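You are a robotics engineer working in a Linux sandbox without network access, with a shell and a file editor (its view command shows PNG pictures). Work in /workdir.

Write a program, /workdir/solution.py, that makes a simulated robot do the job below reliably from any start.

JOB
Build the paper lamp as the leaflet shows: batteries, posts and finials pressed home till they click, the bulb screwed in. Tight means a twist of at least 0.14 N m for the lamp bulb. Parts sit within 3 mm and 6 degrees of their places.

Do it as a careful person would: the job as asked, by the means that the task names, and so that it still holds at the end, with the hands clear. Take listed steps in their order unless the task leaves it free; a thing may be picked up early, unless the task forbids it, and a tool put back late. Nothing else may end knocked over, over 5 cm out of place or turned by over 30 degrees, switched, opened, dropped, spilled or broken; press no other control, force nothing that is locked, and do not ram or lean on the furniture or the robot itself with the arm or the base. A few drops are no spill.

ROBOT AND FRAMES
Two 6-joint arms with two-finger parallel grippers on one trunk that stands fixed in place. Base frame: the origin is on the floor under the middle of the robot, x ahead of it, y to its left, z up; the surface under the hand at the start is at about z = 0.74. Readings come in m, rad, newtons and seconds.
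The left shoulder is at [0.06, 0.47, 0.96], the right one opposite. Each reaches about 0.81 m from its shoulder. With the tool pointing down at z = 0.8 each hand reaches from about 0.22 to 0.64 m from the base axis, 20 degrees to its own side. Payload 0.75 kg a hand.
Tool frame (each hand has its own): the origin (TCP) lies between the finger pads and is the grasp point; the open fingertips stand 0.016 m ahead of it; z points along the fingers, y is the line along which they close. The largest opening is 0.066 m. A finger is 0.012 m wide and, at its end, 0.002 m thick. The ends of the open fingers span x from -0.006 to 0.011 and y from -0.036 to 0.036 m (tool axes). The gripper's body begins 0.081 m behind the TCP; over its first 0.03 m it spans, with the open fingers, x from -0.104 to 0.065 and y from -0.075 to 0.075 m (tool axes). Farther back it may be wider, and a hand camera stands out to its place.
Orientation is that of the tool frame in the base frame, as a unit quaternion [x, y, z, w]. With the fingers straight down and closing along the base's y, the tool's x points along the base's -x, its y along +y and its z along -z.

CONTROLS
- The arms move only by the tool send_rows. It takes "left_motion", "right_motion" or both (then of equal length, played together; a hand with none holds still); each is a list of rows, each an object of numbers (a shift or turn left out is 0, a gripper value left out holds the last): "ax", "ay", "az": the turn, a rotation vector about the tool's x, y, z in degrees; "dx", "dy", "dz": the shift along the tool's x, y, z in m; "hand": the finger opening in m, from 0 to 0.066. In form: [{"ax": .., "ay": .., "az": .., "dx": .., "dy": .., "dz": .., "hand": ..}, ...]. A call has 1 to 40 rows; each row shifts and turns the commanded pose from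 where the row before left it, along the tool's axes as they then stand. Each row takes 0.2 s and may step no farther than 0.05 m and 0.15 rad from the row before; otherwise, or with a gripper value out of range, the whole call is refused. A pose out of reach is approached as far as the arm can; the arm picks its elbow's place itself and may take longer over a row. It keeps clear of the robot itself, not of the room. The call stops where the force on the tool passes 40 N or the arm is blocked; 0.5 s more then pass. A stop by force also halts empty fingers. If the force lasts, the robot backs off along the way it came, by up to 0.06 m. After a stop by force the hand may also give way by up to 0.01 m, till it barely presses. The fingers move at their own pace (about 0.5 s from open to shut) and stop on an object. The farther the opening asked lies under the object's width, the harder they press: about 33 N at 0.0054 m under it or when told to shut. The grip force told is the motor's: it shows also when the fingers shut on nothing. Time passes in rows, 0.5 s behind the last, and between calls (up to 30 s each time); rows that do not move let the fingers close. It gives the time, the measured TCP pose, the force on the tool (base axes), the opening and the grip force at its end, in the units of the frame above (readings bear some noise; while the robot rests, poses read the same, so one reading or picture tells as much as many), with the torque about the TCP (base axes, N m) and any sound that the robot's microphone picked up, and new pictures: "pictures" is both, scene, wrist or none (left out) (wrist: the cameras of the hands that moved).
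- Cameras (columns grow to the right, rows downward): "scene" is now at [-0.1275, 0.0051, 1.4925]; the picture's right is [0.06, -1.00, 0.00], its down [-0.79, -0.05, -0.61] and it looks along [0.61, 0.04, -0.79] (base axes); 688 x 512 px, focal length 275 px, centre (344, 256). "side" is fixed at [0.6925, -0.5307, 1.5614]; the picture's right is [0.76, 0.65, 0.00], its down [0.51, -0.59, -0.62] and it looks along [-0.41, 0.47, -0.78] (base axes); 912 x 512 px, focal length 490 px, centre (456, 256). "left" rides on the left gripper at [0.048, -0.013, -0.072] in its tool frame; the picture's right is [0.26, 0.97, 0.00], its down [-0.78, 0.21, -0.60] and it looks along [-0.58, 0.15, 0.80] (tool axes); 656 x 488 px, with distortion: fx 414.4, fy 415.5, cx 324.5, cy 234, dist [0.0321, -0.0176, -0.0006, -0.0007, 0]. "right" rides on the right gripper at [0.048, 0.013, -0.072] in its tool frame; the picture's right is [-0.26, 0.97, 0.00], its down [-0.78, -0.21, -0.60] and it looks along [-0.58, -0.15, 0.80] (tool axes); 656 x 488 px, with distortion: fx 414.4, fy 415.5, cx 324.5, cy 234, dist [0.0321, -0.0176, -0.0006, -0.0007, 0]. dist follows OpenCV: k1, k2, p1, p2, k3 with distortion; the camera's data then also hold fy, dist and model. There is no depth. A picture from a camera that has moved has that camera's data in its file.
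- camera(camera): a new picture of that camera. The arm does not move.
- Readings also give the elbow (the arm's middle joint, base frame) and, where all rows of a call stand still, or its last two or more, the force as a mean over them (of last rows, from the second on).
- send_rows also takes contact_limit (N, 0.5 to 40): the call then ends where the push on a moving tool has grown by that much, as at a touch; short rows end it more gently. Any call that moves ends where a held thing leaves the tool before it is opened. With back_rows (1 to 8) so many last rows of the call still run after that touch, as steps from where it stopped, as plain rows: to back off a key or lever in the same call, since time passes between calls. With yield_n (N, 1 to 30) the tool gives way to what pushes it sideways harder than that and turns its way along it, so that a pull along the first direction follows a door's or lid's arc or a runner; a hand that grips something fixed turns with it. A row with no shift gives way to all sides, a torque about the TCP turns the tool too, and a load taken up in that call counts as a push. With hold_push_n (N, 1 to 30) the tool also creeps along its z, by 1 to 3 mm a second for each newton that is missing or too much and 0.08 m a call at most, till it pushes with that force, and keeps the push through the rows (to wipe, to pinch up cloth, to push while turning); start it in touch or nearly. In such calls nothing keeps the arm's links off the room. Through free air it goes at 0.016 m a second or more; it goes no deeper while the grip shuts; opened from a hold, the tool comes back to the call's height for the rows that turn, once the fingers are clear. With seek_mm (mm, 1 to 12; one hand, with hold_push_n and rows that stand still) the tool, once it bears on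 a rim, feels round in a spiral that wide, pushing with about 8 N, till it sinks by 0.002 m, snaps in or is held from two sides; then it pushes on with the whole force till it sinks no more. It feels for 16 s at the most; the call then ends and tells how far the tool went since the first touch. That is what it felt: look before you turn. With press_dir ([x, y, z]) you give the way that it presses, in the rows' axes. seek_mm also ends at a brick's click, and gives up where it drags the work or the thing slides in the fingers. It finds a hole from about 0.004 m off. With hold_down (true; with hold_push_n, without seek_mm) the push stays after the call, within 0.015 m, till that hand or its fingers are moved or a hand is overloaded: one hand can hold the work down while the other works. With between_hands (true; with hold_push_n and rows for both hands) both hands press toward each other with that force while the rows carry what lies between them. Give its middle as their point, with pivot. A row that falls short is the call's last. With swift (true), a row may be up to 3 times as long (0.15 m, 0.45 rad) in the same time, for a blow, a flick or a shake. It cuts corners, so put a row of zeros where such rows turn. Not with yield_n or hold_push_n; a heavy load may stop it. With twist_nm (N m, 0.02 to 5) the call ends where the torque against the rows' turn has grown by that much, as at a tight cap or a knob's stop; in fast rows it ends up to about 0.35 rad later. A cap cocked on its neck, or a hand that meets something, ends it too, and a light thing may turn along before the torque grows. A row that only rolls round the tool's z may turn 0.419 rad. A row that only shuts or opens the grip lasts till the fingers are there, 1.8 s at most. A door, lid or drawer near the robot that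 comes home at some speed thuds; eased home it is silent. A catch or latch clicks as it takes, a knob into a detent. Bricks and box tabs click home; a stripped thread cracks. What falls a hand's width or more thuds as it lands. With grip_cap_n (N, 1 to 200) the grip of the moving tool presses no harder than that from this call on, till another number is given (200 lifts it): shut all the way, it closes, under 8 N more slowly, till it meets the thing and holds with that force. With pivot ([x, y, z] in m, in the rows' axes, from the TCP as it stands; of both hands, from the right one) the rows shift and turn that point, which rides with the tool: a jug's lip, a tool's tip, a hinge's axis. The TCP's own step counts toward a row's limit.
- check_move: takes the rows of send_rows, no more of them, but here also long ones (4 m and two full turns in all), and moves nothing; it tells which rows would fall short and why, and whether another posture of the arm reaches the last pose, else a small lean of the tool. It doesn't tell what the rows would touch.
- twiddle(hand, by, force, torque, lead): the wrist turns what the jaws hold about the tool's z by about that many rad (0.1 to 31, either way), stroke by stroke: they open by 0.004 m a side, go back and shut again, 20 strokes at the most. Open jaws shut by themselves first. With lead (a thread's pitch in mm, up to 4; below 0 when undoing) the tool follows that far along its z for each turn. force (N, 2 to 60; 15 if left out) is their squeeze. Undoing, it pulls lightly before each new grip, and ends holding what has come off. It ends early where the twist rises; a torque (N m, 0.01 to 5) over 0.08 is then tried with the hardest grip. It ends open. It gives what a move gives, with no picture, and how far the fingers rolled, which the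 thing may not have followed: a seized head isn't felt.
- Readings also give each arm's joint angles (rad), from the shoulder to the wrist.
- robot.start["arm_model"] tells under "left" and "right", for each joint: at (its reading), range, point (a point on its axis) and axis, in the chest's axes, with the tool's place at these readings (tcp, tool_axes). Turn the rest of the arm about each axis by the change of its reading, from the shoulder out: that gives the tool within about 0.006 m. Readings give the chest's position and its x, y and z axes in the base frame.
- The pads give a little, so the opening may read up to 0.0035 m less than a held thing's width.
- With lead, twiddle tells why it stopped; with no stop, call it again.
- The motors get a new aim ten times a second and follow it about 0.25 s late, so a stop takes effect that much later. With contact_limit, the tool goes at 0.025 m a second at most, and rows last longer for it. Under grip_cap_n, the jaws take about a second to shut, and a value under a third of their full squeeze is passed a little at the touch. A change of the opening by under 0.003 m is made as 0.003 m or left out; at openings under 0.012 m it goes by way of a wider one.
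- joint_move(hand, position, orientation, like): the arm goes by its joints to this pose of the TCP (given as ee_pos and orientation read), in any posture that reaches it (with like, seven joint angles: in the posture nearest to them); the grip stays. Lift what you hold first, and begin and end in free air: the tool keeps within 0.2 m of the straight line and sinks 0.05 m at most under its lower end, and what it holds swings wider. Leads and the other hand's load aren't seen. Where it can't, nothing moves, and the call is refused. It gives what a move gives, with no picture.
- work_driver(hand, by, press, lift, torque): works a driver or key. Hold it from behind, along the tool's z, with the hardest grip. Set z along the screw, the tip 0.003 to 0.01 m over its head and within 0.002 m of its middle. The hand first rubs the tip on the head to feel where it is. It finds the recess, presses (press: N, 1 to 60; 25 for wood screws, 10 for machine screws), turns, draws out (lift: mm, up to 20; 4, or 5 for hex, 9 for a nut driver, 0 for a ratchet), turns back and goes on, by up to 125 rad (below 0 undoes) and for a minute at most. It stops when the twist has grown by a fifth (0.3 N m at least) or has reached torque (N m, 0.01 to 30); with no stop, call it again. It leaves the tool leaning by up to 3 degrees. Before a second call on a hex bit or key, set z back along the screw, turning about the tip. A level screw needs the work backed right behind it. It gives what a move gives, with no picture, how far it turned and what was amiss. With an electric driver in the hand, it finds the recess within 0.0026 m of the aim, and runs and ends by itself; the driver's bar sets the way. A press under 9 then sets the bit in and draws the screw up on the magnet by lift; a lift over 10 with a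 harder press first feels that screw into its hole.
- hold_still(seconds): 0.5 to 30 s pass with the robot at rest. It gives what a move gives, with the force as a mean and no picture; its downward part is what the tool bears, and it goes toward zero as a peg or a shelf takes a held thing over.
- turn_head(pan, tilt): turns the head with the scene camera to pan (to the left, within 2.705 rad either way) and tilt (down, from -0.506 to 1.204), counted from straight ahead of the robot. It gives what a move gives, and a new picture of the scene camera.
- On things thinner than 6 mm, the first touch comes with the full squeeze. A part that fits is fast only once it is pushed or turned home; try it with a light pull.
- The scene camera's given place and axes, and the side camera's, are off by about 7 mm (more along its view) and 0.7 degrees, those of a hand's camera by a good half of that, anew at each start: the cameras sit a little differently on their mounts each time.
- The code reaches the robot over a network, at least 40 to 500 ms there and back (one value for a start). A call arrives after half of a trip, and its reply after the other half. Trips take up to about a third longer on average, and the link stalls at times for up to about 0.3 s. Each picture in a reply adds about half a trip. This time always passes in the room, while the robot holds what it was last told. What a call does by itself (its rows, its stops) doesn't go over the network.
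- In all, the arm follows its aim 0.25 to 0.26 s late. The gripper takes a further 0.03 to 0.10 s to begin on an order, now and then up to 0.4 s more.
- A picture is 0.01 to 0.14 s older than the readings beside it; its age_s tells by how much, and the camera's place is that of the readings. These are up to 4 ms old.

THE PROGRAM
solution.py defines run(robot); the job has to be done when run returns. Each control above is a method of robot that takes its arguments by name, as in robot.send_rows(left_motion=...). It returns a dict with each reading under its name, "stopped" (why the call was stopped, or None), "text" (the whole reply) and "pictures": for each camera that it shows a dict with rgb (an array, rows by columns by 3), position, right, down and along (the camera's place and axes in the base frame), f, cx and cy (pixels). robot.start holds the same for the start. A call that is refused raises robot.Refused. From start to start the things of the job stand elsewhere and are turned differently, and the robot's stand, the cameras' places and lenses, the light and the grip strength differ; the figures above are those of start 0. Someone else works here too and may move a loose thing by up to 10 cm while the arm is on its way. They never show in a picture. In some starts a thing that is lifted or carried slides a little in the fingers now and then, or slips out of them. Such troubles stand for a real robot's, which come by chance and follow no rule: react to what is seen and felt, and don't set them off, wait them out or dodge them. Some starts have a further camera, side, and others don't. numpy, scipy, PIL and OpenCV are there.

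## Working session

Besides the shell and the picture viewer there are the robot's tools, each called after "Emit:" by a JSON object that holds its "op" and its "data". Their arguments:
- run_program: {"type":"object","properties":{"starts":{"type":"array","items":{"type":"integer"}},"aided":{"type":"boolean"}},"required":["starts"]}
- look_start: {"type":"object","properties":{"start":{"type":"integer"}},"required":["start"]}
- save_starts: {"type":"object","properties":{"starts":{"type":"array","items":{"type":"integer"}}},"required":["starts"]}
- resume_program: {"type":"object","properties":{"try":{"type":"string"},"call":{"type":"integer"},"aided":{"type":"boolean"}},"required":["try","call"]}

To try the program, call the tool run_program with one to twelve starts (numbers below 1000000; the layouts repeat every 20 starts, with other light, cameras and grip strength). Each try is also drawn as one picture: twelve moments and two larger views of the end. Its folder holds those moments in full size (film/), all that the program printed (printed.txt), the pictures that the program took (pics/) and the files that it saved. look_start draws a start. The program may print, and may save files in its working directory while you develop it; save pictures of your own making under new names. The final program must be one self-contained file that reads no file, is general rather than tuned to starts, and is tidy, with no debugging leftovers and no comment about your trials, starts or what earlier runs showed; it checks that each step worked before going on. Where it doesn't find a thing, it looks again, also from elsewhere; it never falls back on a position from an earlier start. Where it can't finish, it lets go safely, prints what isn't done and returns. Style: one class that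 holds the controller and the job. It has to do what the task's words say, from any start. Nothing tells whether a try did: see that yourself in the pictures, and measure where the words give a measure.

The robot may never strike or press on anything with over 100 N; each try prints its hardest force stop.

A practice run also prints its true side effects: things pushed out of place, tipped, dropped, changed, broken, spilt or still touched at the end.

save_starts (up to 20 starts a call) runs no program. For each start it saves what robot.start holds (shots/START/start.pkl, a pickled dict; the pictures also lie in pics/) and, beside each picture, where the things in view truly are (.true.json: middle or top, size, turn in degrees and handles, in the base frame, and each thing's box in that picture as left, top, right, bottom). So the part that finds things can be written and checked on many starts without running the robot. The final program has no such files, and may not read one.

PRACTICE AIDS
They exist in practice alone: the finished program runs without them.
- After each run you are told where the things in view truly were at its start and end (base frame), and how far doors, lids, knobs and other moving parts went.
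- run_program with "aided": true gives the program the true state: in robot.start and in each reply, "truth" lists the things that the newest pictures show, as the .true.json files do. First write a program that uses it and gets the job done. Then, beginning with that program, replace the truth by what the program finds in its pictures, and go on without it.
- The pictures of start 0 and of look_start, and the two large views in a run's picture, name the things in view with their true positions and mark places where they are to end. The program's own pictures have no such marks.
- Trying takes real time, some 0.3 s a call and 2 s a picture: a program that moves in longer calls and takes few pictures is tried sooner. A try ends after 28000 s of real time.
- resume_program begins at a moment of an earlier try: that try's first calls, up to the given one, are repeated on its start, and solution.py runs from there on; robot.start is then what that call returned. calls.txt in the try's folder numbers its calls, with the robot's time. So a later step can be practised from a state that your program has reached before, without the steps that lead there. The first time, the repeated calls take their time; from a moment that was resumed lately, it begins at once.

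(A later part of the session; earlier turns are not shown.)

Emit:
{"op": "run_program", "data": {"starts": [606,607,608,609,610,611,612,613,614,615,616,617]}}

```text
start 606: the program ran to its end; ended at 1612 s after 950 calls; force stops 4, the hardest at 40 N; side effects: none; picture: runs/028_start606/film.png
truly, at the start (base frame, m): paper panel middle [0.33, -0.098, 0.816], turned 0.0 degrees; paper panel middle [0.33, -0.158, 0.816], turned 0.0 degrees; paper panel middle [0.33, -0.218, 0.816], turned 0.0 degrees; paper panel middle [0.33, -0.278, 0.816], turned 0.0 degrees; top frame middle [0.49, 0.27, 0.767], turned -90.0 degrees; lamp roof middle [0.5, -0.14, 0.771], turned -90.0 degrees; lamp battery middle [0.355, 0.134, 0.756], turned 36.0 degrees; lamp battery middle [0.286, -0.052, 0.756], turned -73.0 degrees; lamp bulb middle [0.334, 0.02, 0.765], turned 21.0 degrees; corner post middle [0.335, 0.2, 0.837], turned -90.0 degrees; brass finial middle [0.529, -0.216, 0.759], turned 124.0 degrees; corner post middle [0.335, 0.265, 0.837], turned -90.0 degrees; brass finial middle [0.576, -0.237, 0.759], turned -14.0 degrees; corner post middle [0.335, 0.33, 0.837], turned -90.0 degrees; brass finial middle [0.476, -0.212, 0.759], turned -84.0 degrees; corner post middle [0.335, 0.395, 0.837], turned -90.0 degrees
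truly, at the end (base frame, m): paper panel middle [0.547, 0.055, 0.846], turned -85.0 degrees; paper panel middle [0.492, -0.01, 0.846], turned 5.0 degrees; paper panel middle [0.427, 0.044, 0.846], turned -85.0 degrees; paper panel middle [0.483, 0.109, 0.846], turned 4.0 degrees; top frame middle [0.488, 0.05, 0.92], turned -176.0 degrees; lamp roof middle [0.487, 0.049, 0.941], turned -86.0 degrees; lamp battery middle [0.527, 0.035, 0.784], turned -168.0 degrees; lamp battery middle [0.524, 0.071, 0.784], turned 130.0 degrees; lamp bulb middle [0.488, 0.05, 0.814], turned 103.0 degrees; corner post middle [0.423, 0.105, 0.85], turned -176.0 degrees; brass finial middle [0.552, -0.005, 0.937], turned 99.0 degrees; corner post middle [0.433, -0.015, 0.85], turned 5.0 degrees; brass finial middle [0.423, 0.105, 0.937], turned 5.0 degrees; corner post middle [0.542, 0.115, 0.85], turned 5.0 degrees; brass finial middle [0.433, -0.015, 0.937], turned -79.0 degrees; corner post middle [0.552, -0.005, 0.85], turned 5.0 degrees
Setback: the battery is not where it was.
Setback: the battery is not where it was.
Setback: the battery slipped out of the jaws.
Setback: the finial lies another way round than it seemed.
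The lamp is built.

start 607: the program ran to its end; ended at 1536 s after 874 calls; force stops 0; side effects: none; picture: runs/028_start607/film.png
truly, at the start (base frame, m): paper panel middle [0.28, -0.148, 0.816], turned 0.0 degrees; paper panel middle [0.28, -0.208, 0.816], turned 0.0 degrees; paper panel middle [0.28, -0.268, 0.816], turned 0.0 degrees; paper panel middle [0.28, -0.328, 0.816], turned 0.0 degrees; top frame middle [0.44, 0.22, 0.767], turned -90.0 degrees; lamp roof middle [0.473, -0.168, 0.771], turned -171.0 degrees; lamp battery middle [0.259, -0.04, 0.756], turned -41.0 degrees; lamp battery middle [0.234, 0.034, 0.756], turned 67.0 degrees; lamp bulb middle [0.337, -0.056, 0.765], turned -14.0 degrees; corner post middle [0.285, 0.15, 0.837], turned -90.0 degrees; brass finial middle [0.417, -0.27, 0.759], turned 103.0 degrees; corner post middle [0.285, 0.215, 0.837], turned -90.0 degrees; brass finial middle [0.374, -0.361, 0.759], turned 158.0 degrees; corner post middle [0.285, 0.28, 0.837], turned -90.0 degrees; brass finial middle [0.305, -0.118, 0.759], turned 164.0 degrees; corner post middle [0.285, 0.345, 0.837], turned -90.0 degrees
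truly, at the end (base frame, m): paper panel middle [0.498, 0.001, 0.846], turned 90.0 degrees; paper panel middle [0.437, -0.059, 0.846], turned 180.0 degrees; paper panel middle [0.439, 0.061, 0.846], turned 0.0 degrees; paper panel middle [0.377, 0.0, 0.846], turned -90.0 degrees; top frame middle [0.438, 0.001, 0.92], turned 0.0 degrees; lamp roof middle [0.438, 0.001, 0.941], turned 180.0 degrees; lamp battery middle [0.476, 0.018, 0.785], turned 171.0 degrees; lamp battery middle [0.476, -0.018, 0.784], turned -98.0 degrees; lamp bulb middle [0.438, 0.0, 0.814], turned -65.0 degrees; corner post middle [0.498, -0.06, 0.85], turned -90.0 degrees; brass finial middle [0.498, 0.06, 0.937], turned 58.0 degrees; corner post middle [0.378, 0.061, 0.85], turned 90.0 degrees; brass finial middle [0.498, -0.06, 0.937], turned 7.0 degrees; corner post middle [0.498, 0.06, 0.85], turned 0.0 degrees; brass finial middle [0.378, 0.061, 0.937], turned -106.0 degrees; corner post middle [0.378, -0.059, 0.85], turned 0.0 degrees
Setback: the finial lies another way round than it seemed.
Setback: the finial lies another way round than it seemed.
The lamp is built.

start 608: the program ran to its end; ended at 1940 s after 927 calls; force stops 1, the hardest at 40 N; side effects: none; picture: runs/028_start608/film.png
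truly, at the start (base frame, m): paper panel middle [0.33, -0.148, 0.816], turned 0.0 degrees; paper panel middle [0.33, -0.208, 0.816], turned 0.0 degrees; paper panel middle [0.33, -0.268, 0.816], turned 0.0 degrees; paper panel middle [0.33, -0.328, 0.816], turned 0.0 degrees; top frame middle [0.49, 0.22, 0.767], turned -90.0 degrees; lamp roof middle [0.5, -0.19, 0.771], turned -90.0 degrees; lamp battery middle [0.307, -0.007, 0.756], turned 5.0 degrees; lamp battery middle [0.466, -0.108, 0.756], turned 79.0 degrees; lamp bulb middle [0.358, -0.1, 0.765], turned -24.0 degrees; corner post middle [0.335, 0.15, 0.837], turned -90.0 degrees; brass finial middle [0.419, -0.29, 0.759], turned -3.0 degrees; corner post middle [0.335, 0.215, 0.837], turned -90.0 degrees; brass finial middle [0.574, -0.139, 0.759], turned -106.0 degrees; corner post middle [0.335, 0.28, 0.837], turned -90.0 degrees; brass finial middle [0.495, -0.316, 0.759], turned -69.0 degrees; corner post middle [0.335, 0.345, 0.837], turned -90.0 degrees
truly, at the end (base frame, m): paper panel middle [0.549, -0.014, 0.846], turned 74.0 degrees; paper panel middle [0.433, 0.018, 0.846], turned -106.0 degrees; paper panel middle [0.476, -0.055, 0.846], turned 164.0 degrees; paper panel middle [0.507, 0.06, 0.846], turned -16.0 degrees; top frame middle [0.492, 0.002, 0.92], turned -106.0 degrees; lamp roof middle [0.492, 0.003, 0.941], turned -16.0 degrees; lamp battery middle [0.533, 0.009, 0.784], turned 95.0 degrees; lamp battery middle [0.523, -0.026, 0.784], turned -153.0 degrees; lamp bulb middle [0.491, 0.002, 0.814], turned 30.0 degrees; corner post middle [0.533, -0.072, 0.85], turned -106.0 degrees; brass finial middle [0.533, -0.072, 0.937], turned 118.0 degrees; corner post middle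 [0.45, 0.076, 0.85], turned 74.0 degrees; brass finial middle [0.417, -0.039, 0.937], turned -135.0 degrees; corner post middle [0.417, -0.039, 0.85], turned 74.0 degrees; brass finial middle [0.565, 0.044, 0.937], turned -101.0 degrees; corner post middle [0.565, 0.044, 0.85], turned 75.0 degrees
The lamp is built.

start 609: the program ran to its end; ended at 2264 s after 1349 calls; force stops 2, the hardest at 40 N; side effects: none; picture: runs/028_start609/film.png
truly, at the start (base frame, m): paper panel middle [0.33, -0.148, 0.816], turned 0.0 degrees; paper panel middle [0.33, -0.208, 0.816], turned 0.0 degrees; paper panel middle [0.33, -0.268, 0.816], turned 0.0 degrees; paper panel middle [0.33, -0.328, 0.816], turned 0.0 degrees; top frame middle [0.49, 0.22, 0.767], turned -90.0 degrees; lamp roof middle [0.464, -0.208, 0.771], turned 98.0 degrees; lamp battery middle [0.285, -0.04, 0.756], turned 60.0 degrees; lamp battery middle [0.382, -0.041, 0.756], turned 4.0 degrees; lamp bulb middle [0.347, -0.12, 0.765], turned -78.0 degrees; corner post middle [0.335, 0.15, 0.837], turned -90.0 degrees; brass finial middle [0.475, -0.317, 0.759], turned 12.0 degrees; corner post middle [0.335, 0.215, 0.837], turned -90.0 degrees; brass finial middle [0.582, -0.294, 0.759], turned 131.0 degrees; corner post middle [0.335, 0.28, 0.837], turned -90.0 degrees; brass finial middle [0.422, -0.343, 0.759], turned 117.0 degrees; corner post middle [0.335, 0.345, 0.837], turned -90.0 degrees
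truly, at the end (base frame, m): paper panel middle [0.474, 0.06, 0.846], turned 15.0 degrees; paper panel middle [0.547, 0.017, 0.846], turned -75.0 degrees; paper panel middle [0.431, -0.014, 0.846], turned -76.0 degrees; paper panel middle [0.504, -0.057, 0.846], turned -166.0 degrees; top frame middle [0.49, 0.001, 0.92], turned -75.0 degrees; lamp roof middle [0.49, 0.001, 0.941], turned 15.0 degrees; lamp battery middle [0.522, 0.028, 0.784], turned -98.0 degrees; lamp battery middle [0.531, -0.007, 0.784], turned -93.0 degrees; lamp bulb middle [0.489, 0.001, 0.814], turned 15.0 degrees; corner post middle [0.563, -0.041, 0.85], turned -163.0 degrees; brass finial middle [0.532, 0.075, 0.937], turned -18.0 degrees; corner post middle [0.416, 0.044, 0.85], turned -165.0 degrees; brass finial middle [0.416, 0.044, 0.937], turned -124.0 degrees; corner post middle [0.447, -0.072, 0.85], turned 15.0 degrees; brass finial middle [0.563, -0.041, 0.937], turned 88.0 degrees; corner post middle [0.532, 0.075, 0.85], turned 15.0 degrees
Setback: the right arm fell short.
Setback: the right arm was stopped.
Setback: the battery sticks.
Setback: the post does not go in.
Setback: the panel is not where it was.
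Setback: the finial is not where it was.
Setback: the finial lies another way round than it seemed.
Setback: the roof slipped out of the jaws.
Setback: the roof does not go in.
Setback: a straight way is out of reach.
The lamp is built.

start 610: the program ran to its end; ended at 1613 s after 999 calls; force stops 0; side effects: none; picture: runs/028_start610/film.png
truly, at the start (base frame, m): paper panel middle [0.38, -0.098, 0.816], turned 0.0 degrees; paper panel middle [0.38, -0.158, 0.816], turned 0.0 degrees; paper panel middle [0.38, -0.218, 0.816], turned 0.0 degrees; paper panel middle [0.38, -0.278, 0.816], turned 0.0 degrees; top frame middle [0.54, 0.27, 0.767], turned -90.0 degrees; lamp roof middle [0.532, -0.111, 0.771], turned 158.0 degrees; lamp battery middle [0.373, 0.013, 0.756], turned -73.0 degrees; lamp battery middle [0.41, 0.068, 0.756], turned -21.0 degrees; lamp bulb middle [0.398, -0.041, 0.765], turned 174.0 degrees; corner post middle [0.385, 0.2, 0.837], turned -90.0 degrees; brass finial middle [0.559, -0.223, 0.759], turned -52.0 degrees; corner post middle [0.385, 0.265, 0.837], turned -90.0 degrees; brass finial middle [0.507, -0.33, 0.759], turned -103.0 degrees; corner post middle [0.385, 0.33, 0.837], turned -90.0 degrees; brass finial middle [0.473, -0.209, 0.759], turned 114.0 degrees; corner post middle [0.385, 0.395, 0.837], turned -90.0 degrees
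truly, at the end (base frame, m): paper panel middle [0.589, 0.076, 0.846], turned -74.0 degrees; paper panel middle [0.514, 0.117, 0.846], turned -164.0 degrees; paper panel middle [0.548, 0.002, 0.846], turned 16.0 degrees; paper panel middle [0.473, 0.044, 0.846], turned -74.0 degrees; top frame middle [0.531, 0.061, 0.92], turned -74.0 degrees; lamp roof middle [0.531, 0.062, 0.941], turned -164.0 degrees; lamp battery middle [0.572, 0.053, 0.784], turned -147.0 degrees; lamp battery middle [0.562, 0.088, 0.784], turned 145.0 degrees; lamp bulb middle [0.531, 0.06, 0.814], turned -173.0 degrees; corner post middle [0.489, -0.014, 0.85], turned 106.0 degrees; brass finial middle [0.605, 0.019, 0.937], turned -81.0 degrees; corner post middle [0.457, 0.102, 0.85], turned -165.0 degrees; brass finial middle [0.572, 0.134, 0.937], turned -146.0 degrees; corner post middle [0.572, 0.134, 0.85], turned 17.0 degrees; brass finial middle [0.457, 0.102, 0.937], turned 56.0 degrees; corner post middle [0.605, 0.019, 0.85], turned 17.0 degrees
The lamp is built.

start 611: the program ran to its end; ended at 2008 s after 1200 calls; force stops 0; side effects: none; picture: runs/028_start611/film.png
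truly, at the start (base frame, m): paper panel middle [0.33, -0.148, 0.816], turned 0.0 degrees; paper panel middle [0.33, -0.208, 0.816], turned 0.0 degrees; paper panel middle [0.33, -0.268, 0.816], turned 0.0 degrees; paper panel middle [0.33, -0.328, 0.816], turned 0.0 degrees; top frame middle [0.49, 0.22, 0.767], turned -90.0 degrees; lamp roof middle [0.495, -0.261, 0.771], turned -93.0 degrees; lamp battery middle [0.306, -0.036, 0.756], turned 14.0 degrees; lamp battery middle [0.308, 0.084, 0.756], turned 7.0 degrees; lamp bulb middle [0.358, -0.102, 0.769], turned 128.0 degrees; corner post middle [0.335, 0.15, 0.837], turned -90.0 degrees; brass finial middle [0.355, -0.243, 0.759], turned 104.0 degrees; corner post middle [0.335, 0.215, 0.837], turned -90.0 degrees; brass finial middle [0.448, -0.351, 0.759], turned -56.0 degrees; corner post middle [0.335, 0.28, 0.837], turned -90.0 degrees; brass finial middle [0.408, -0.189, 0.759], turned 29.0 degrees; corner post middle [0.335, 0.345, 0.837], turned -90.0 degrees
truly, at the end (base frame, m): paper panel middle [0.474, 0.063, 0.846], turned 13.0 degrees; paper panel middle [0.546, 0.019, 0.846], turned -77.0 degrees; paper panel middle [0.429, -0.01, 0.846], turned -77.0 degrees; paper panel middle [0.502, -0.053, 0.846], turned -167.0 degrees; top frame middle [0.489, 0.005, 0.92], turned -77.0 degrees; lamp roof middle [0.488, 0.006, 0.941], turned 13.0 degrees; lamp battery middle [0.529, -0.004, 0.784], turned -176.0 degrees; lamp battery middle [0.521, 0.031, 0.784], turned 66.0 degrees; lamp bulb middle [0.488, 0.004, 0.814], turned 57.0 degrees; corner post middle [0.56, -0.04, 0.85], turned -167.0 degrees; brass finial middle [0.56, -0.04, 0.937], turned 13.0 degrees; corner post middle [0.443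, -0.068, 0.85], turned 104.0 degrees; brass finial middle [0.533, 0.077, 0.937], turned -89.0 degrees; corner post middle [0.416, 0.049, 0.85], turned -167.0 degrees; brass finial middle [0.443, -0.068, 0.937], turned -62.0 degrees; corner post middle [0.533, 0.077, 0.85], turned 14.0 degrees
Setback: the bulb is not where it was.
Setback: the bulb lies another way round than it seemed.
Setback: the panel does not go in.
Setback: the panel does not go in.
Setback: the finial is not where it was.
The lamp is built.

start 612: the program ran to its end; ended at 1686 s after 1057 calls; force stops 1, the hardest at 40 N; side effects: none; picture: runs/028_start612/film.png
truly, at the start (base frame, m): paper panel middle [0.38, -0.148, 0.816], turned 0.0 degrees; paper panel middle [0.38, -0.208, 0.816], turned 0.0 degrees; paper panel middle [0.38, -0.268, 0.816], turned 0.0 degrees; paper panel middle [0.38, -0.328, 0.816], turned 0.0 degrees; top frame middle [0.54, 0.22, 0.767], turned -90.0 degrees; lamp roof middle [0.512, -0.212, 0.771], turned -87.0 degrees; lamp battery middle [0.369, -0.017, 0.756], turned -60.0 degrees; lamp battery middle [0.481, -0.105, 0.756], turned 62.0 degrees; lamp bulb middle [0.423, -0.028, 0.765], turned 55.0 degrees; corner post middle [0.385, 0.15, 0.837], turned -90.0 degrees; brass finial middle [0.484, -0.323, 0.759], turned -92.0 degrees; corner post middle [0.385, 0.215, 0.837], turned -90.0 degrees; brass finial middle [0.592, -0.384, 0.759], turned -166.0 degrees; corner post middle [0.385, 0.28, 0.837], turned -90.0 degrees; brass finial middle [0.4, -0.185, 0.759], turned 176.0 degrees; corner post middle [0.385, 0.345, 0.837], turned -90.0 degrees
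truly, at the end (base frame, m): paper panel middle [0.51, 0.065, 0.846], turned 25.0 degrees; paper panel middle [0.562, -0.043, 0.846], turned 25.0 degrees; paper panel middle [0.59, 0.035, 0.846], turned -65.0 degrees; paper panel middle [0.482, -0.016, 0.846], turned -65.0 degrees; top frame middle [0.537, 0.011, 0.92], turned -65.0 degrees; lamp roof middle [0.538, 0.011, 0.941], turned -155.0 degrees; lamp battery middle [0.563, 0.043, 0.785], turned -136.0 degrees; lamp battery middle [0.578, 0.01, 0.784], turned -123.0 degrees; lamp bulb middle [0.536, 0.011, 0.814], turned 179.0 degrees; corner post middle [0.616, -0.018, 0.85], turned -155.0 degrees; brass finial middle [0.616, -0.018, 0.937], turned -112.0 degrees; corner post middle [0.507, -0.069, 0.85], turned 115.0 degrees; brass finial middle [0.456, 0.039, 0.937], turned -172.0 degrees; corner post middle [0.456, 0.039, 0.85], turned -156.0 degrees; brass finial middle [0.507, -0.069, 0.937], turned -93.0 degrees; corner post middle [0.565, 0.09, 0.85], turned 25.0 degrees
Setback: the bulb is not where it was.
The lamp is built.

start 613: the program ran to its end; ended at 1414 s after 935 calls; force stops 0; side effects: none; picture: runs/028_start613/film.png
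truly, at the start (base frame, m): paper panel middle [0.33, -0.148, 0.816], turned 0.0 degrees; paper panel middle [0.33, -0.208, 0.816], turned 0.0 degrees; paper panel middle [0.33, -0.268, 0.816], turned 0.0 degrees; paper panel middle [0.33, -0.328, 0.816], turned 0.0 degrees; top frame middle [0.49, 0.22, 0.767], turned -90.0 degrees; lamp roof middle [0.5, -0.19, 0.771], turned -90.0 degrees; lamp battery middle [0.304, 0.046, 0.756], turned 75.0 degrees; lamp battery middle [0.327, -0.013, 0.756], turned 26.0 degrees; lamp bulb middle [0.382, -0.092, 0.765], turned -23.0 degrees; corner post middle [0.335, 0.15, 0.837], turned -90.0 degrees; brass finial middle [0.463, -0.347, 0.759], turned 159.0 degrees; corner post middle [0.335, 0.215, 0.837], turned -90.0 degrees; brass finial middle [0.381, -0.395, 0.759], turned 107.0 degrees; corner post middle [0.335, 0.28, 0.837], turned -90.0 degrees; brass finial middle [0.535, -0.27, 0.759], turned -147.0 degrees; corner post middle [0.335, 0.345, 0.837], turned -90.0 degrees
truly, at the end (base frame, m): paper panel middle [0.541, -0.001, 0.846], turned 73.0 degrees; paper panel middle [0.426, 0.034, 0.846], turned -107.0 degrees; paper panel middle [0.465, -0.041, 0.846], turned 163.0 degrees; paper panel middle [0.502, 0.074, 0.846], turned -17.0 degrees; top frame middle [0.484, 0.017, 0.92], turned -107.0 degrees; lamp roof middle [0.483, 0.016, 0.941], turned -16.0 degrees; lamp battery middle [0.515, -0.012, 0.784], turned -95.0 degrees; lamp battery middle [0.525, 0.022, 0.785], turned -113.0 degrees; lamp bulb middle [0.483, 0.016, 0.814], turned 107.0 degrees; corner post middle [0.523, -0.059, 0.85], turned -107.0 degrees; brass finial middle [0.558, 0.056, 0.937], turned 97.0 degrees; corner post middle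 [0.444, 0.091, 0.85], turned 73.0 degrees; brass finial middle [0.444, 0.091, 0.937], turned 59.0 degrees; corner post middle [0.409, -0.024, 0.85], turned 73.0 degrees; brass finial middle [0.523, -0.059, 0.937], turned -164.0 degrees; corner post middle [0.558, 0.056, 0.85], turned 73.0 degrees
The lamp is built.

start 614: the program ran to its end; ended at 2066 s after 1084 calls; force stops 0; side effects: none; picture: runs/028_start614/film.png
truly, at the start (base frame, m): paper panel middle [0.38, -0.098, 0.816], turned 0.0 degrees; paper panel middle [0.38, -0.158, 0.816], turned 0.0 degrees; paper panel middle [0.38, -0.218, 0.816], turned 0.0 degrees; paper panel middle [0.38, -0.278, 0.816], turned 0.0 degrees; top frame middle [0.54, 0.27, 0.767], turned -90.0 degrees; lamp roof middle [0.577, -0.216, 0.771], turned 81.0 degrees; lamp battery middle [0.346, 0.149, 0.756], turned -56.0 degrees; lamp battery middle [0.412, 0.047, 0.756], turned -62.0 degrees; lamp bulb middle [0.35, -0.012, 0.765], turned 141.0 degrees; corner post middle [0.385, 0.2, 0.837], turned -90.0 degrees; brass finial middle [0.463, -0.266, 0.759], turned 112.0 degrees; corner post middle [0.385, 0.265, 0.837], turned -90.0 degrees; brass finial middle [0.48, -0.349, 0.759], turned 38.0 degrees; corner post middle [0.385, 0.33, 0.837], turned -90.0 degrees; brass finial middle [0.476, -0.192, 0.759], turned -17.0 degrees; corner post middle [0.385, 0.395, 0.837], turned -90.0 degrees
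truly, at the end (base frame, m): paper panel middle [0.598, 0.071, 0.846], turned -69.0 degrees; paper panel middle [0.52, 0.105, 0.846], turned 21.0 degrees; paper panel middle [0.563, -0.006, 0.846], turned 21.0 degrees; paper panel middle [0.486, 0.027, 0.846], turned -69.0 degrees; top frame middle [0.542, 0.049, 0.92], turned -69.0 degrees; lamp roof middle [0.541, 0.049, 0.941], turned 111.0 degrees; lamp battery middle [0.583, 0.046, 0.784], turned -103.0 degrees; lamp battery middle [0.571, 0.079, 0.784], turned -1.0 degrees; lamp bulb middle [0.541, 0.049, 0.814], turned 164.0 degrees; corner post middle [0.506, -0.028, 0.85], turned 111.0 degrees; brass finial middle [0.464, 0.084, 0.937], turned 28.0 degrees; corner post middle [0.464, 0.084, 0.85], turned -159.0 degrees; brass finial middle [0.576, 0.126, 0.937], turned -6.0 degrees; corner post middle [0.576, 0.126, 0.85], turned 22.0 degrees; brass finial middle [0.619, 0.014, 0.937], turned -86.0 degrees; corner post middle [0.619, 0.014, 0.85], turned 22.0 degrees
Setback: the battery slipped out of the jaws.
Setback: the battery is not where it was.
The lamp is built.

start 615: the program ran to its end; ended at 1509 s after 900 calls; force stops 0; side effects: none; picture: runs/028_start615/film.png
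truly, at the start (base frame, m): paper panel middle [0.28, -0.198, 0.816], turned 0.0 degrees; paper panel middle [0.28, -0.258, 0.816], turned 0.0 degrees; paper panel middle [0.28, -0.318, 0.816], turned 0.0 degrees; paper panel middle [0.28, -0.378, 0.816], turned 0.0 degrees; top frame middle [0.44, 0.17, 0.767], turned -90.0 degrees; lamp roof middle [0.45, -0.24, 0.771], turned -90.0 degrees; lamp battery middle [0.265, -0.005, 0.756], turned -88.0 degrees; lamp battery middle [0.241, -0.141, 0.756], turned -37.0 degrees; lamp bulb middle [0.313, -0.087, 0.765], turned 86.0 degrees; corner post middle [0.285, 0.1, 0.837], turned -90.0 degrees; brass finial middle [0.378, -0.192, 0.759], turned -77.0 degrees; corner post middle [0.285, 0.165, 0.837], turned -90.0 degrees; brass finial middle [0.442, -0.456, 0.759], turned -90.0 degrees; corner post middle [0.285, 0.23, 0.837], turned -90.0 degrees; brass finial middle [0.444, -0.355, 0.759], turned 39.0 degrees; corner post middle [0.285, 0.295, 0.837], turned -90.0 degrees
truly, at the end (base frame, m): paper panel middle [0.437, -0.109, 0.846], turned 180.0 degrees; paper panel middle [0.377, -0.05, 0.846], turned -90.0 degrees; paper panel middle [0.436, 0.009, 0.846], turned 180.0 degrees; paper panel middle [0.498, -0.05, 0.846], turned -90.0 degrees; top frame middle [0.437, -0.049, 0.92], turned 0.0 degrees; lamp roof middle [0.438, -0.05, 0.941], turned 180.0 degrees; lamp battery middle [0.475, -0.068, 0.784], turned -135.0 degrees; lamp bulb middle [0.437, -0.05, 0.814], turned -175.0 degrees; corner post middle [0.497, -0.11, 0.85], turned -91.0 degrees; brass finial middle [0.377, 0.01, 0.937], turned 179.0 degrees; corner post middle [0.377, 0.01, 0.85], turned 90.0 degrees; brass finial middle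 [0.497, -0.11, 0.937], turned 89.0 degrees; corner post middle [0.377, -0.11, 0.85], turned 1.0 degrees; brass finial middle [0.497, 0.01, 0.937], turned -6.0 degrees; corner post middle [0.497, 0.01, 0.85], turned 1.0 degrees; brass finial middle [0.377, -0.11, 0.937], turned 1.0 degrees
The lamp is built.

start 616: the program ran to its end; ended at 1484 s after 930 calls; force stops 2, the hardest at 40 N; side effects: none; picture: runs/028_start616/film.png
truly, at the start (base frame, m): paper panel middle [0.38, -0.098, 0.816], turned 0.0 degrees; paper panel middle [0.38, -0.158, 0.816], turned 0.0 degrees; paper panel middle [0.38, -0.218, 0.816], turned 0.0 degrees; paper panel middle [0.38, -0.278, 0.816], turned 0.0 degrees; top frame middle [0.54, 0.27, 0.767], turned -90.0 degrees; lamp roof middle [0.581, -0.133, 0.771], turned 101.0 degrees; lamp battery middle [0.41, 0.097, 0.756], turned 8.0 degrees; lamp battery middle [0.373, 0.165, 0.756], turned -142.0 degrees; lamp bulb middle [0.346, 0.029, 0.765], turned 130.0 degrees; corner post middle [0.385, 0.2, 0.837], turned -90.0 degrees; brass finial middle [0.461, -0.137, 0.759], turned 69.0 degrees; corner post middle [0.385, 0.265, 0.837], turned -90.0 degrees; brass finial middle [0.42, -0.357, 0.759], turned -97.0 degrees; corner post middle [0.385, 0.33, 0.837], turned -90.0 degrees; brass finial middle [0.506, -0.235, 0.759], turned -63.0 degrees; corner post middle [0.385, 0.395, 0.837], turned -90.0 degrees
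truly, at the end (base frame, m): paper panel middle [0.596, 0.072, 0.846], turned -69.0 degrees; paper panel middle [0.518, 0.106, 0.846], turned 21.0 degrees; paper panel middle [0.562, -0.005, 0.846], turned 22.0 degrees; paper panel middle [0.485, 0.028, 0.846], turned -69.0 degrees; top frame middle [0.541, 0.051, 0.92], turned -69.0 degrees; lamp roof middle [0.541, 0.05, 0.941], turned 111.0 degrees; lamp battery middle [0.569, 0.081, 0.784], turned 125.0 degrees; lamp battery middle [0.582, 0.047, 0.784], turned 127.0 degrees; lamp bulb middle [0.54, 0.05, 0.814], turned 97.0 degrees; corner post middle [0.506, -0.028, 0.85], turned 112.0 degrees; brass finial middle [0.506, -0.028, 0.937], turned 105.0 degrees; corner post middle [0.462, 0.084, 0.85], turned -159.0 degrees; brass finial middle [0.462, 0.084, 0.937], turned -165.0 degrees; corner post middle [0.574, 0.128, 0.85], turned 23.0 degrees; brass finial middle [0.574, 0.128, 0.937], turned 91.0 degrees; corner post middle [0.618, 0.016, 0.85], turned 21.0 degrees
Setback: the finial lies another way round than it seemed.
The lamp is built.

start 617: the program ran to its end; ended at 1702 s after 1113 calls; force stops 11, the hardest at 40 N; side effects: none; picture: runs/028_start617/film.png
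truly, at the start (base frame, m): paper panel middle [0.43, -0.148, 0.816], turned 0.0 degrees; paper panel middle [0.43, -0.208, 0.816], turned 0.0 degrees; paper panel middle [0.43, -0.268, 0.816], turned 0.0 degrees; paper panel middle [0.43, -0.328, 0.816], turned 0.0 degrees; top frame middle [0.59, 0.22, 0.767], turned -90.0 degrees; lamp roof middle [0.621, -0.152, 0.771], turned -173.0 degrees; lamp battery middle [0.386, -0.029, 0.756], turned 70.0 degrees; lamp battery middle [0.493, -0.054, 0.756], turned -17.0 degrees; lamp bulb middle [0.476, -0.019, 0.765], turned -35.0 degrees; corner post middle [0.435, 0.15, 0.837], turned -90.0 degrees; brass finial middle [0.523, -0.239, 0.759], turned 159.0 degrees; corner post middle [0.435, 0.215, 0.837], turned -90.0 degrees; brass finial middle [0.587, -0.358, 0.759], turned 51.0 degrees; corner post middle [0.435, 0.28, 0.837], turned -90.0 degrees; brass finial middle [0.521, -0.197, 0.759], turned 67.0 degrees; corner post middle [0.435, 0.345, 0.837], turned -90.0 degrees
truly, at the end (base frame, m): paper panel middle [0.628, 0.035, 0.846], turned 114.0 degrees; paper panel middle [0.547, 0.066, 0.846], turned 24.0 degrees; paper panel middle [0.598, -0.043, 0.846], turned 25.0 degrees; paper panel middle [0.518, -0.014, 0.846], turned -66.0 degrees; top frame middle [0.573, 0.012, 0.92], turned -66.0 degrees; lamp roof middle [0.573, 0.012, 0.941], turned -156.0 degrees; lamp battery middle [0.6, 0.043, 0.784], turned 152.0 degrees; lamp battery middle [0.615, 0.01, 0.785], turned 6.0 degrees; lamp bulb middle [0.573, 0.011, 0.814], turned 109.0 degrees; corner post middle [0.652, -0.019, 0.85], turned -156.0 degrees; brass finial middle [0.493, 0.041, 0.937], turned 122.0 degrees; corner post middle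 [0.603, 0.09, 0.85], turned -156.0 degrees; brass finial middle [0.652, -0.019, 0.937], turned 46.0 degrees; corner post middle [0.543, -0.068, 0.85], turned 115.0 degrees; brass finial middle [0.603, 0.09, 0.937], turned 91.0 degrees; corner post middle [0.493, 0.041, 0.85], turned 114.0 degrees
Setback: no battery is within reach.
Setback: no battery is within reach.
Setback: no battery is within reach.
Setback: no battery is within reach.
Setback: no battery is within reach.
Setback: no battery is within reach.
Setback: no battery is within reach.
Setback: no battery is within reach.
Setback: the jaws missed the battery.
Setback: the base is not where it was.
The lamp is built.
```

```bash
cd /workdir && ls runs/028_start615 runs/028_start615/film | head -40; cmp solution.py src_v8/final.py && echo same; for s in 606 607 608 609 610 611 612 613 614 615 616 617; do echo "$s: $(tail -1 runs/028_start$s/printed.txt) | $(head -3 runs/028_start$s/calls.txt | tail -1)"; done
```

```text
runs/028_start615:
calls.txt
film
film.png
pics
printed.txt
solution.py

runs/028_start615/film:
00_0s.png
01_33s.png
02_85s.png
03_148s.png
04_240s.png
05_340s.png
06_531s.png
07_744s.png
08_923s.png
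09_1082s.png
10_1343s.png
11_1509s.png
same
606: The lamp is built. | 3 4.7 s joint_move
607: The lamp is built. | 3 5.7 s joint_move
608: The lamp is built. | 3 6.0 s joint_move
609: The lamp is built. | 3 5.6 s joint_move
610: The lamp is built. | 3 4.6 s joint_move
611: The lamp is built. | 3 5.6 s joint_move
612: The lamp is built. | 3 5.4 s joint_move
613: The lamp is built. | 3 5.0 s joint_move
614: The lamp is built. | 3 5.3 s joint_move
615: The lamp is built. | 3 5.9 s joint_move
616: The lamp is built. | 3 4.5 s joint_move
617: The lamp is built. | 3 4.7 s joint_move
```

View /workdir/runs/028_start615/film.png

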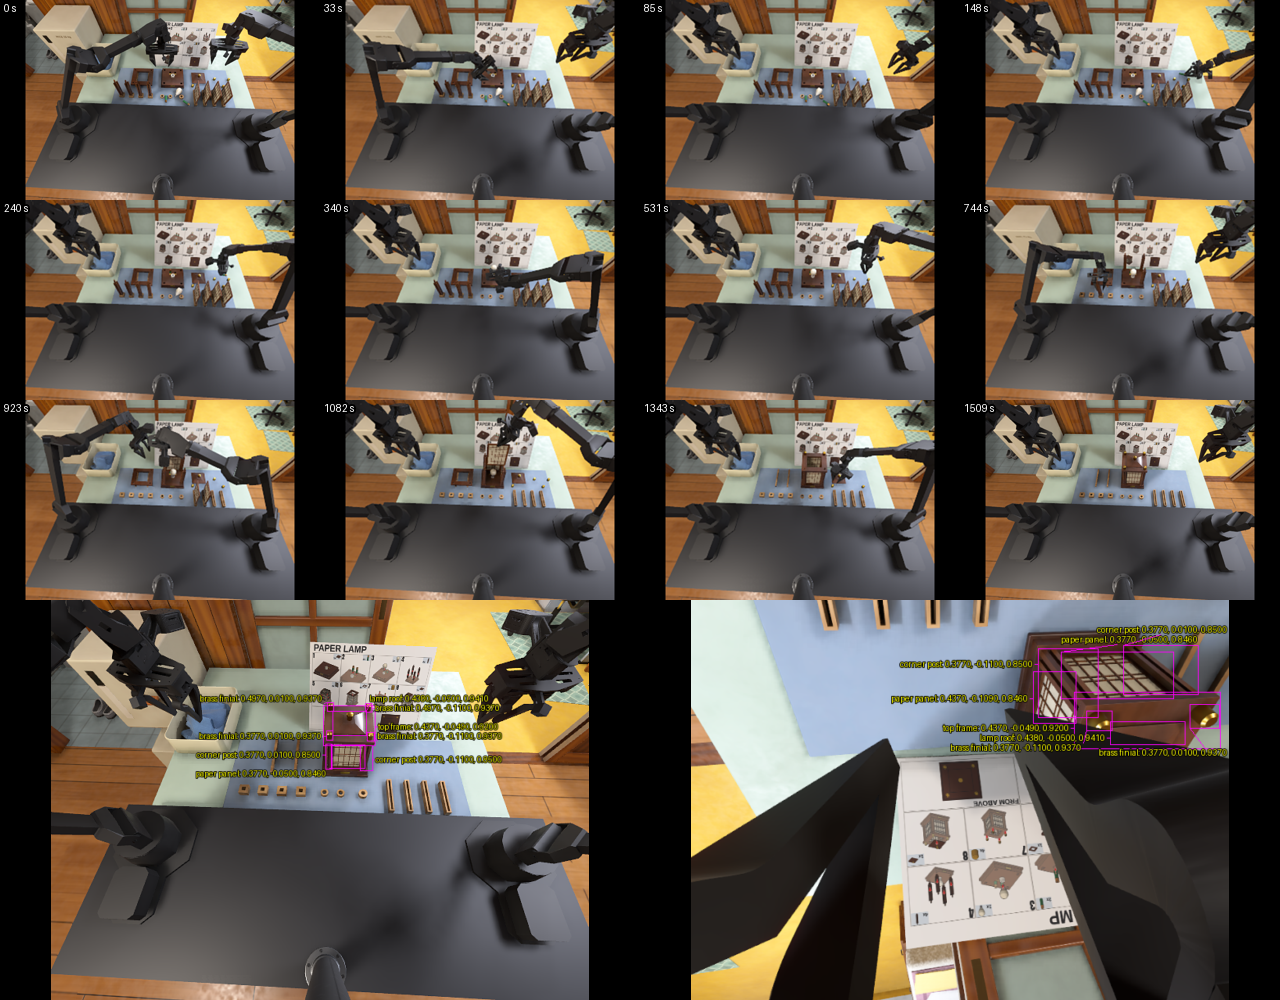

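View /workdir/runs/028_start609/film.png

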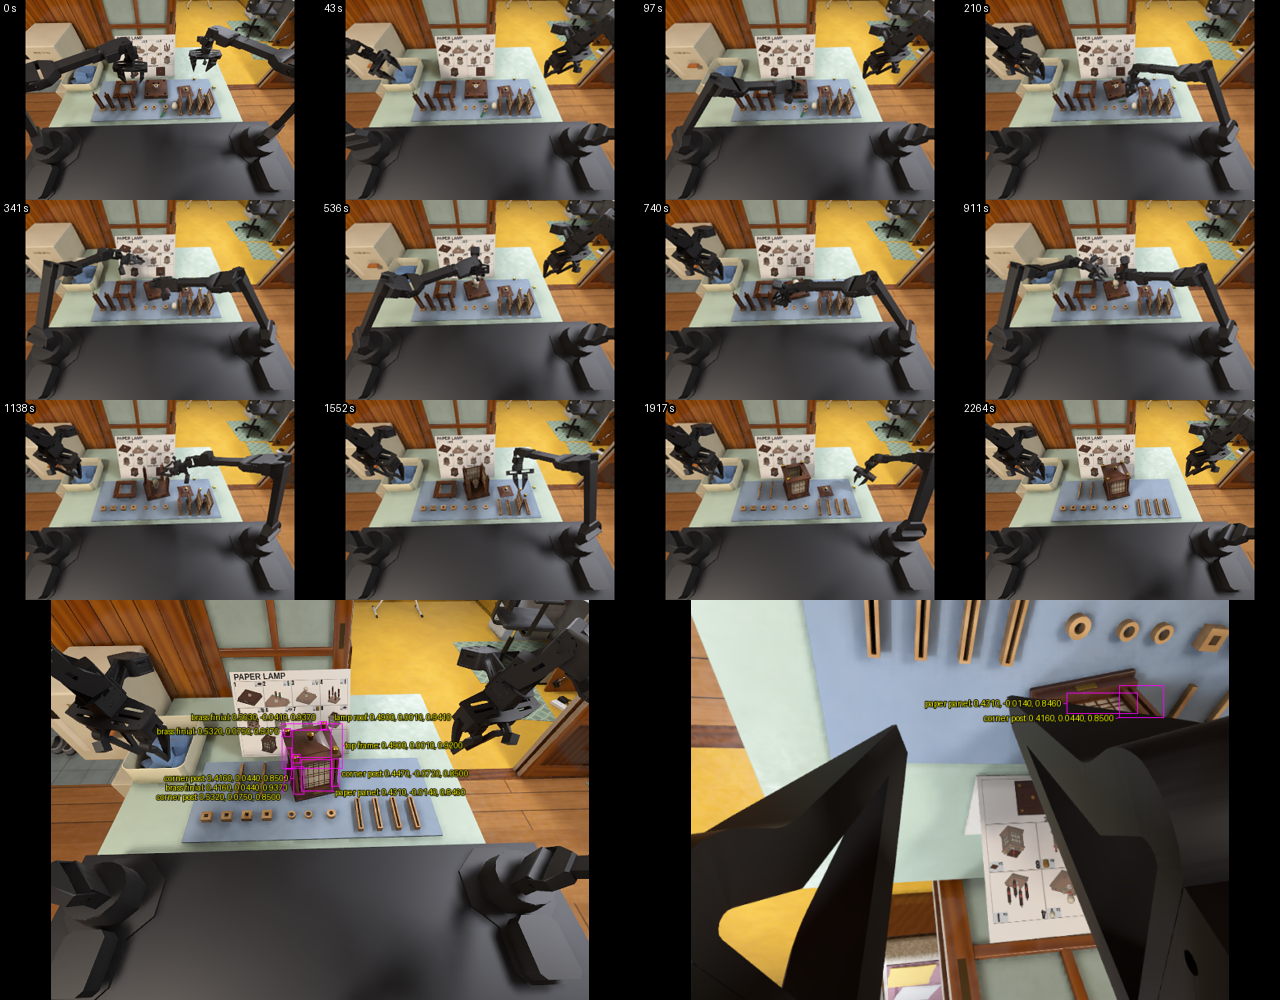

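```bash
cd /workdir && cat > /tmp/sheet2.py <<'EOF'
import glob,cv2,numpy as np
tiles=[]
for s in range(606,618):
    fs=sorted((f for f in glob.glob(f'runs/028_start{s}/pics/*.png') if '/000_' not in f),key=lambda f:int(f.split('/')[-1].split('_')[0]))
    row=[cv2.resize(cv2.imread(f),(400,298),interpolation=cv2.INTER_AREA) for f in fs[-2:]]
    t=np.hstack(row); cv2.putText(t,str(s),(5,25),0,0.9,(0,255,255),2); tiles.append(t)
cv2.imwrite('v/end.png',np.vstack([np.hstack(tiles[i:i+2]) for i in range(0,12,2)]))
s=615
calls=[l.split() for l in open(f'runs/028_start{s}/calls.txt')]
cams=[c for c in calls if c[-1]=='camera']
fs=sorted((f for f in glob.glob(f'runs/028_start{s}/pics/*.png') if '/000_' not in f),key=lambda f:int(f.split('/')[-1].split('_')[0]))
print(len(cams),len(fs))
pairs=list(zip(cams[::-1],fs[::-1]))[::-1]
pick=[(c,f) for c,f in pairs if 330<float(c[1])<460]
pick=pick[::max(1,len(pick)//12)][:12]
T=[]
for c,f in pick:
    t=cv2.resize(cv2.imread(f),(492,366),interpolation=cv2.INTER_AREA); cv2.putText(t,c[1]+' '+f.split('/')[-1],(5,25),0,0.7,(0,255,255),2); T.append(t)
T+= [np.zeros_like(T[0])]*(12-len(T))
cv2.imwrite('v/b615.png',np.vstack([np.hstack(T[i:i+3]) for i in range(0,12,3)]))
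EOF
python3 /tmp/sheet2.py
```

```text
381 381
```

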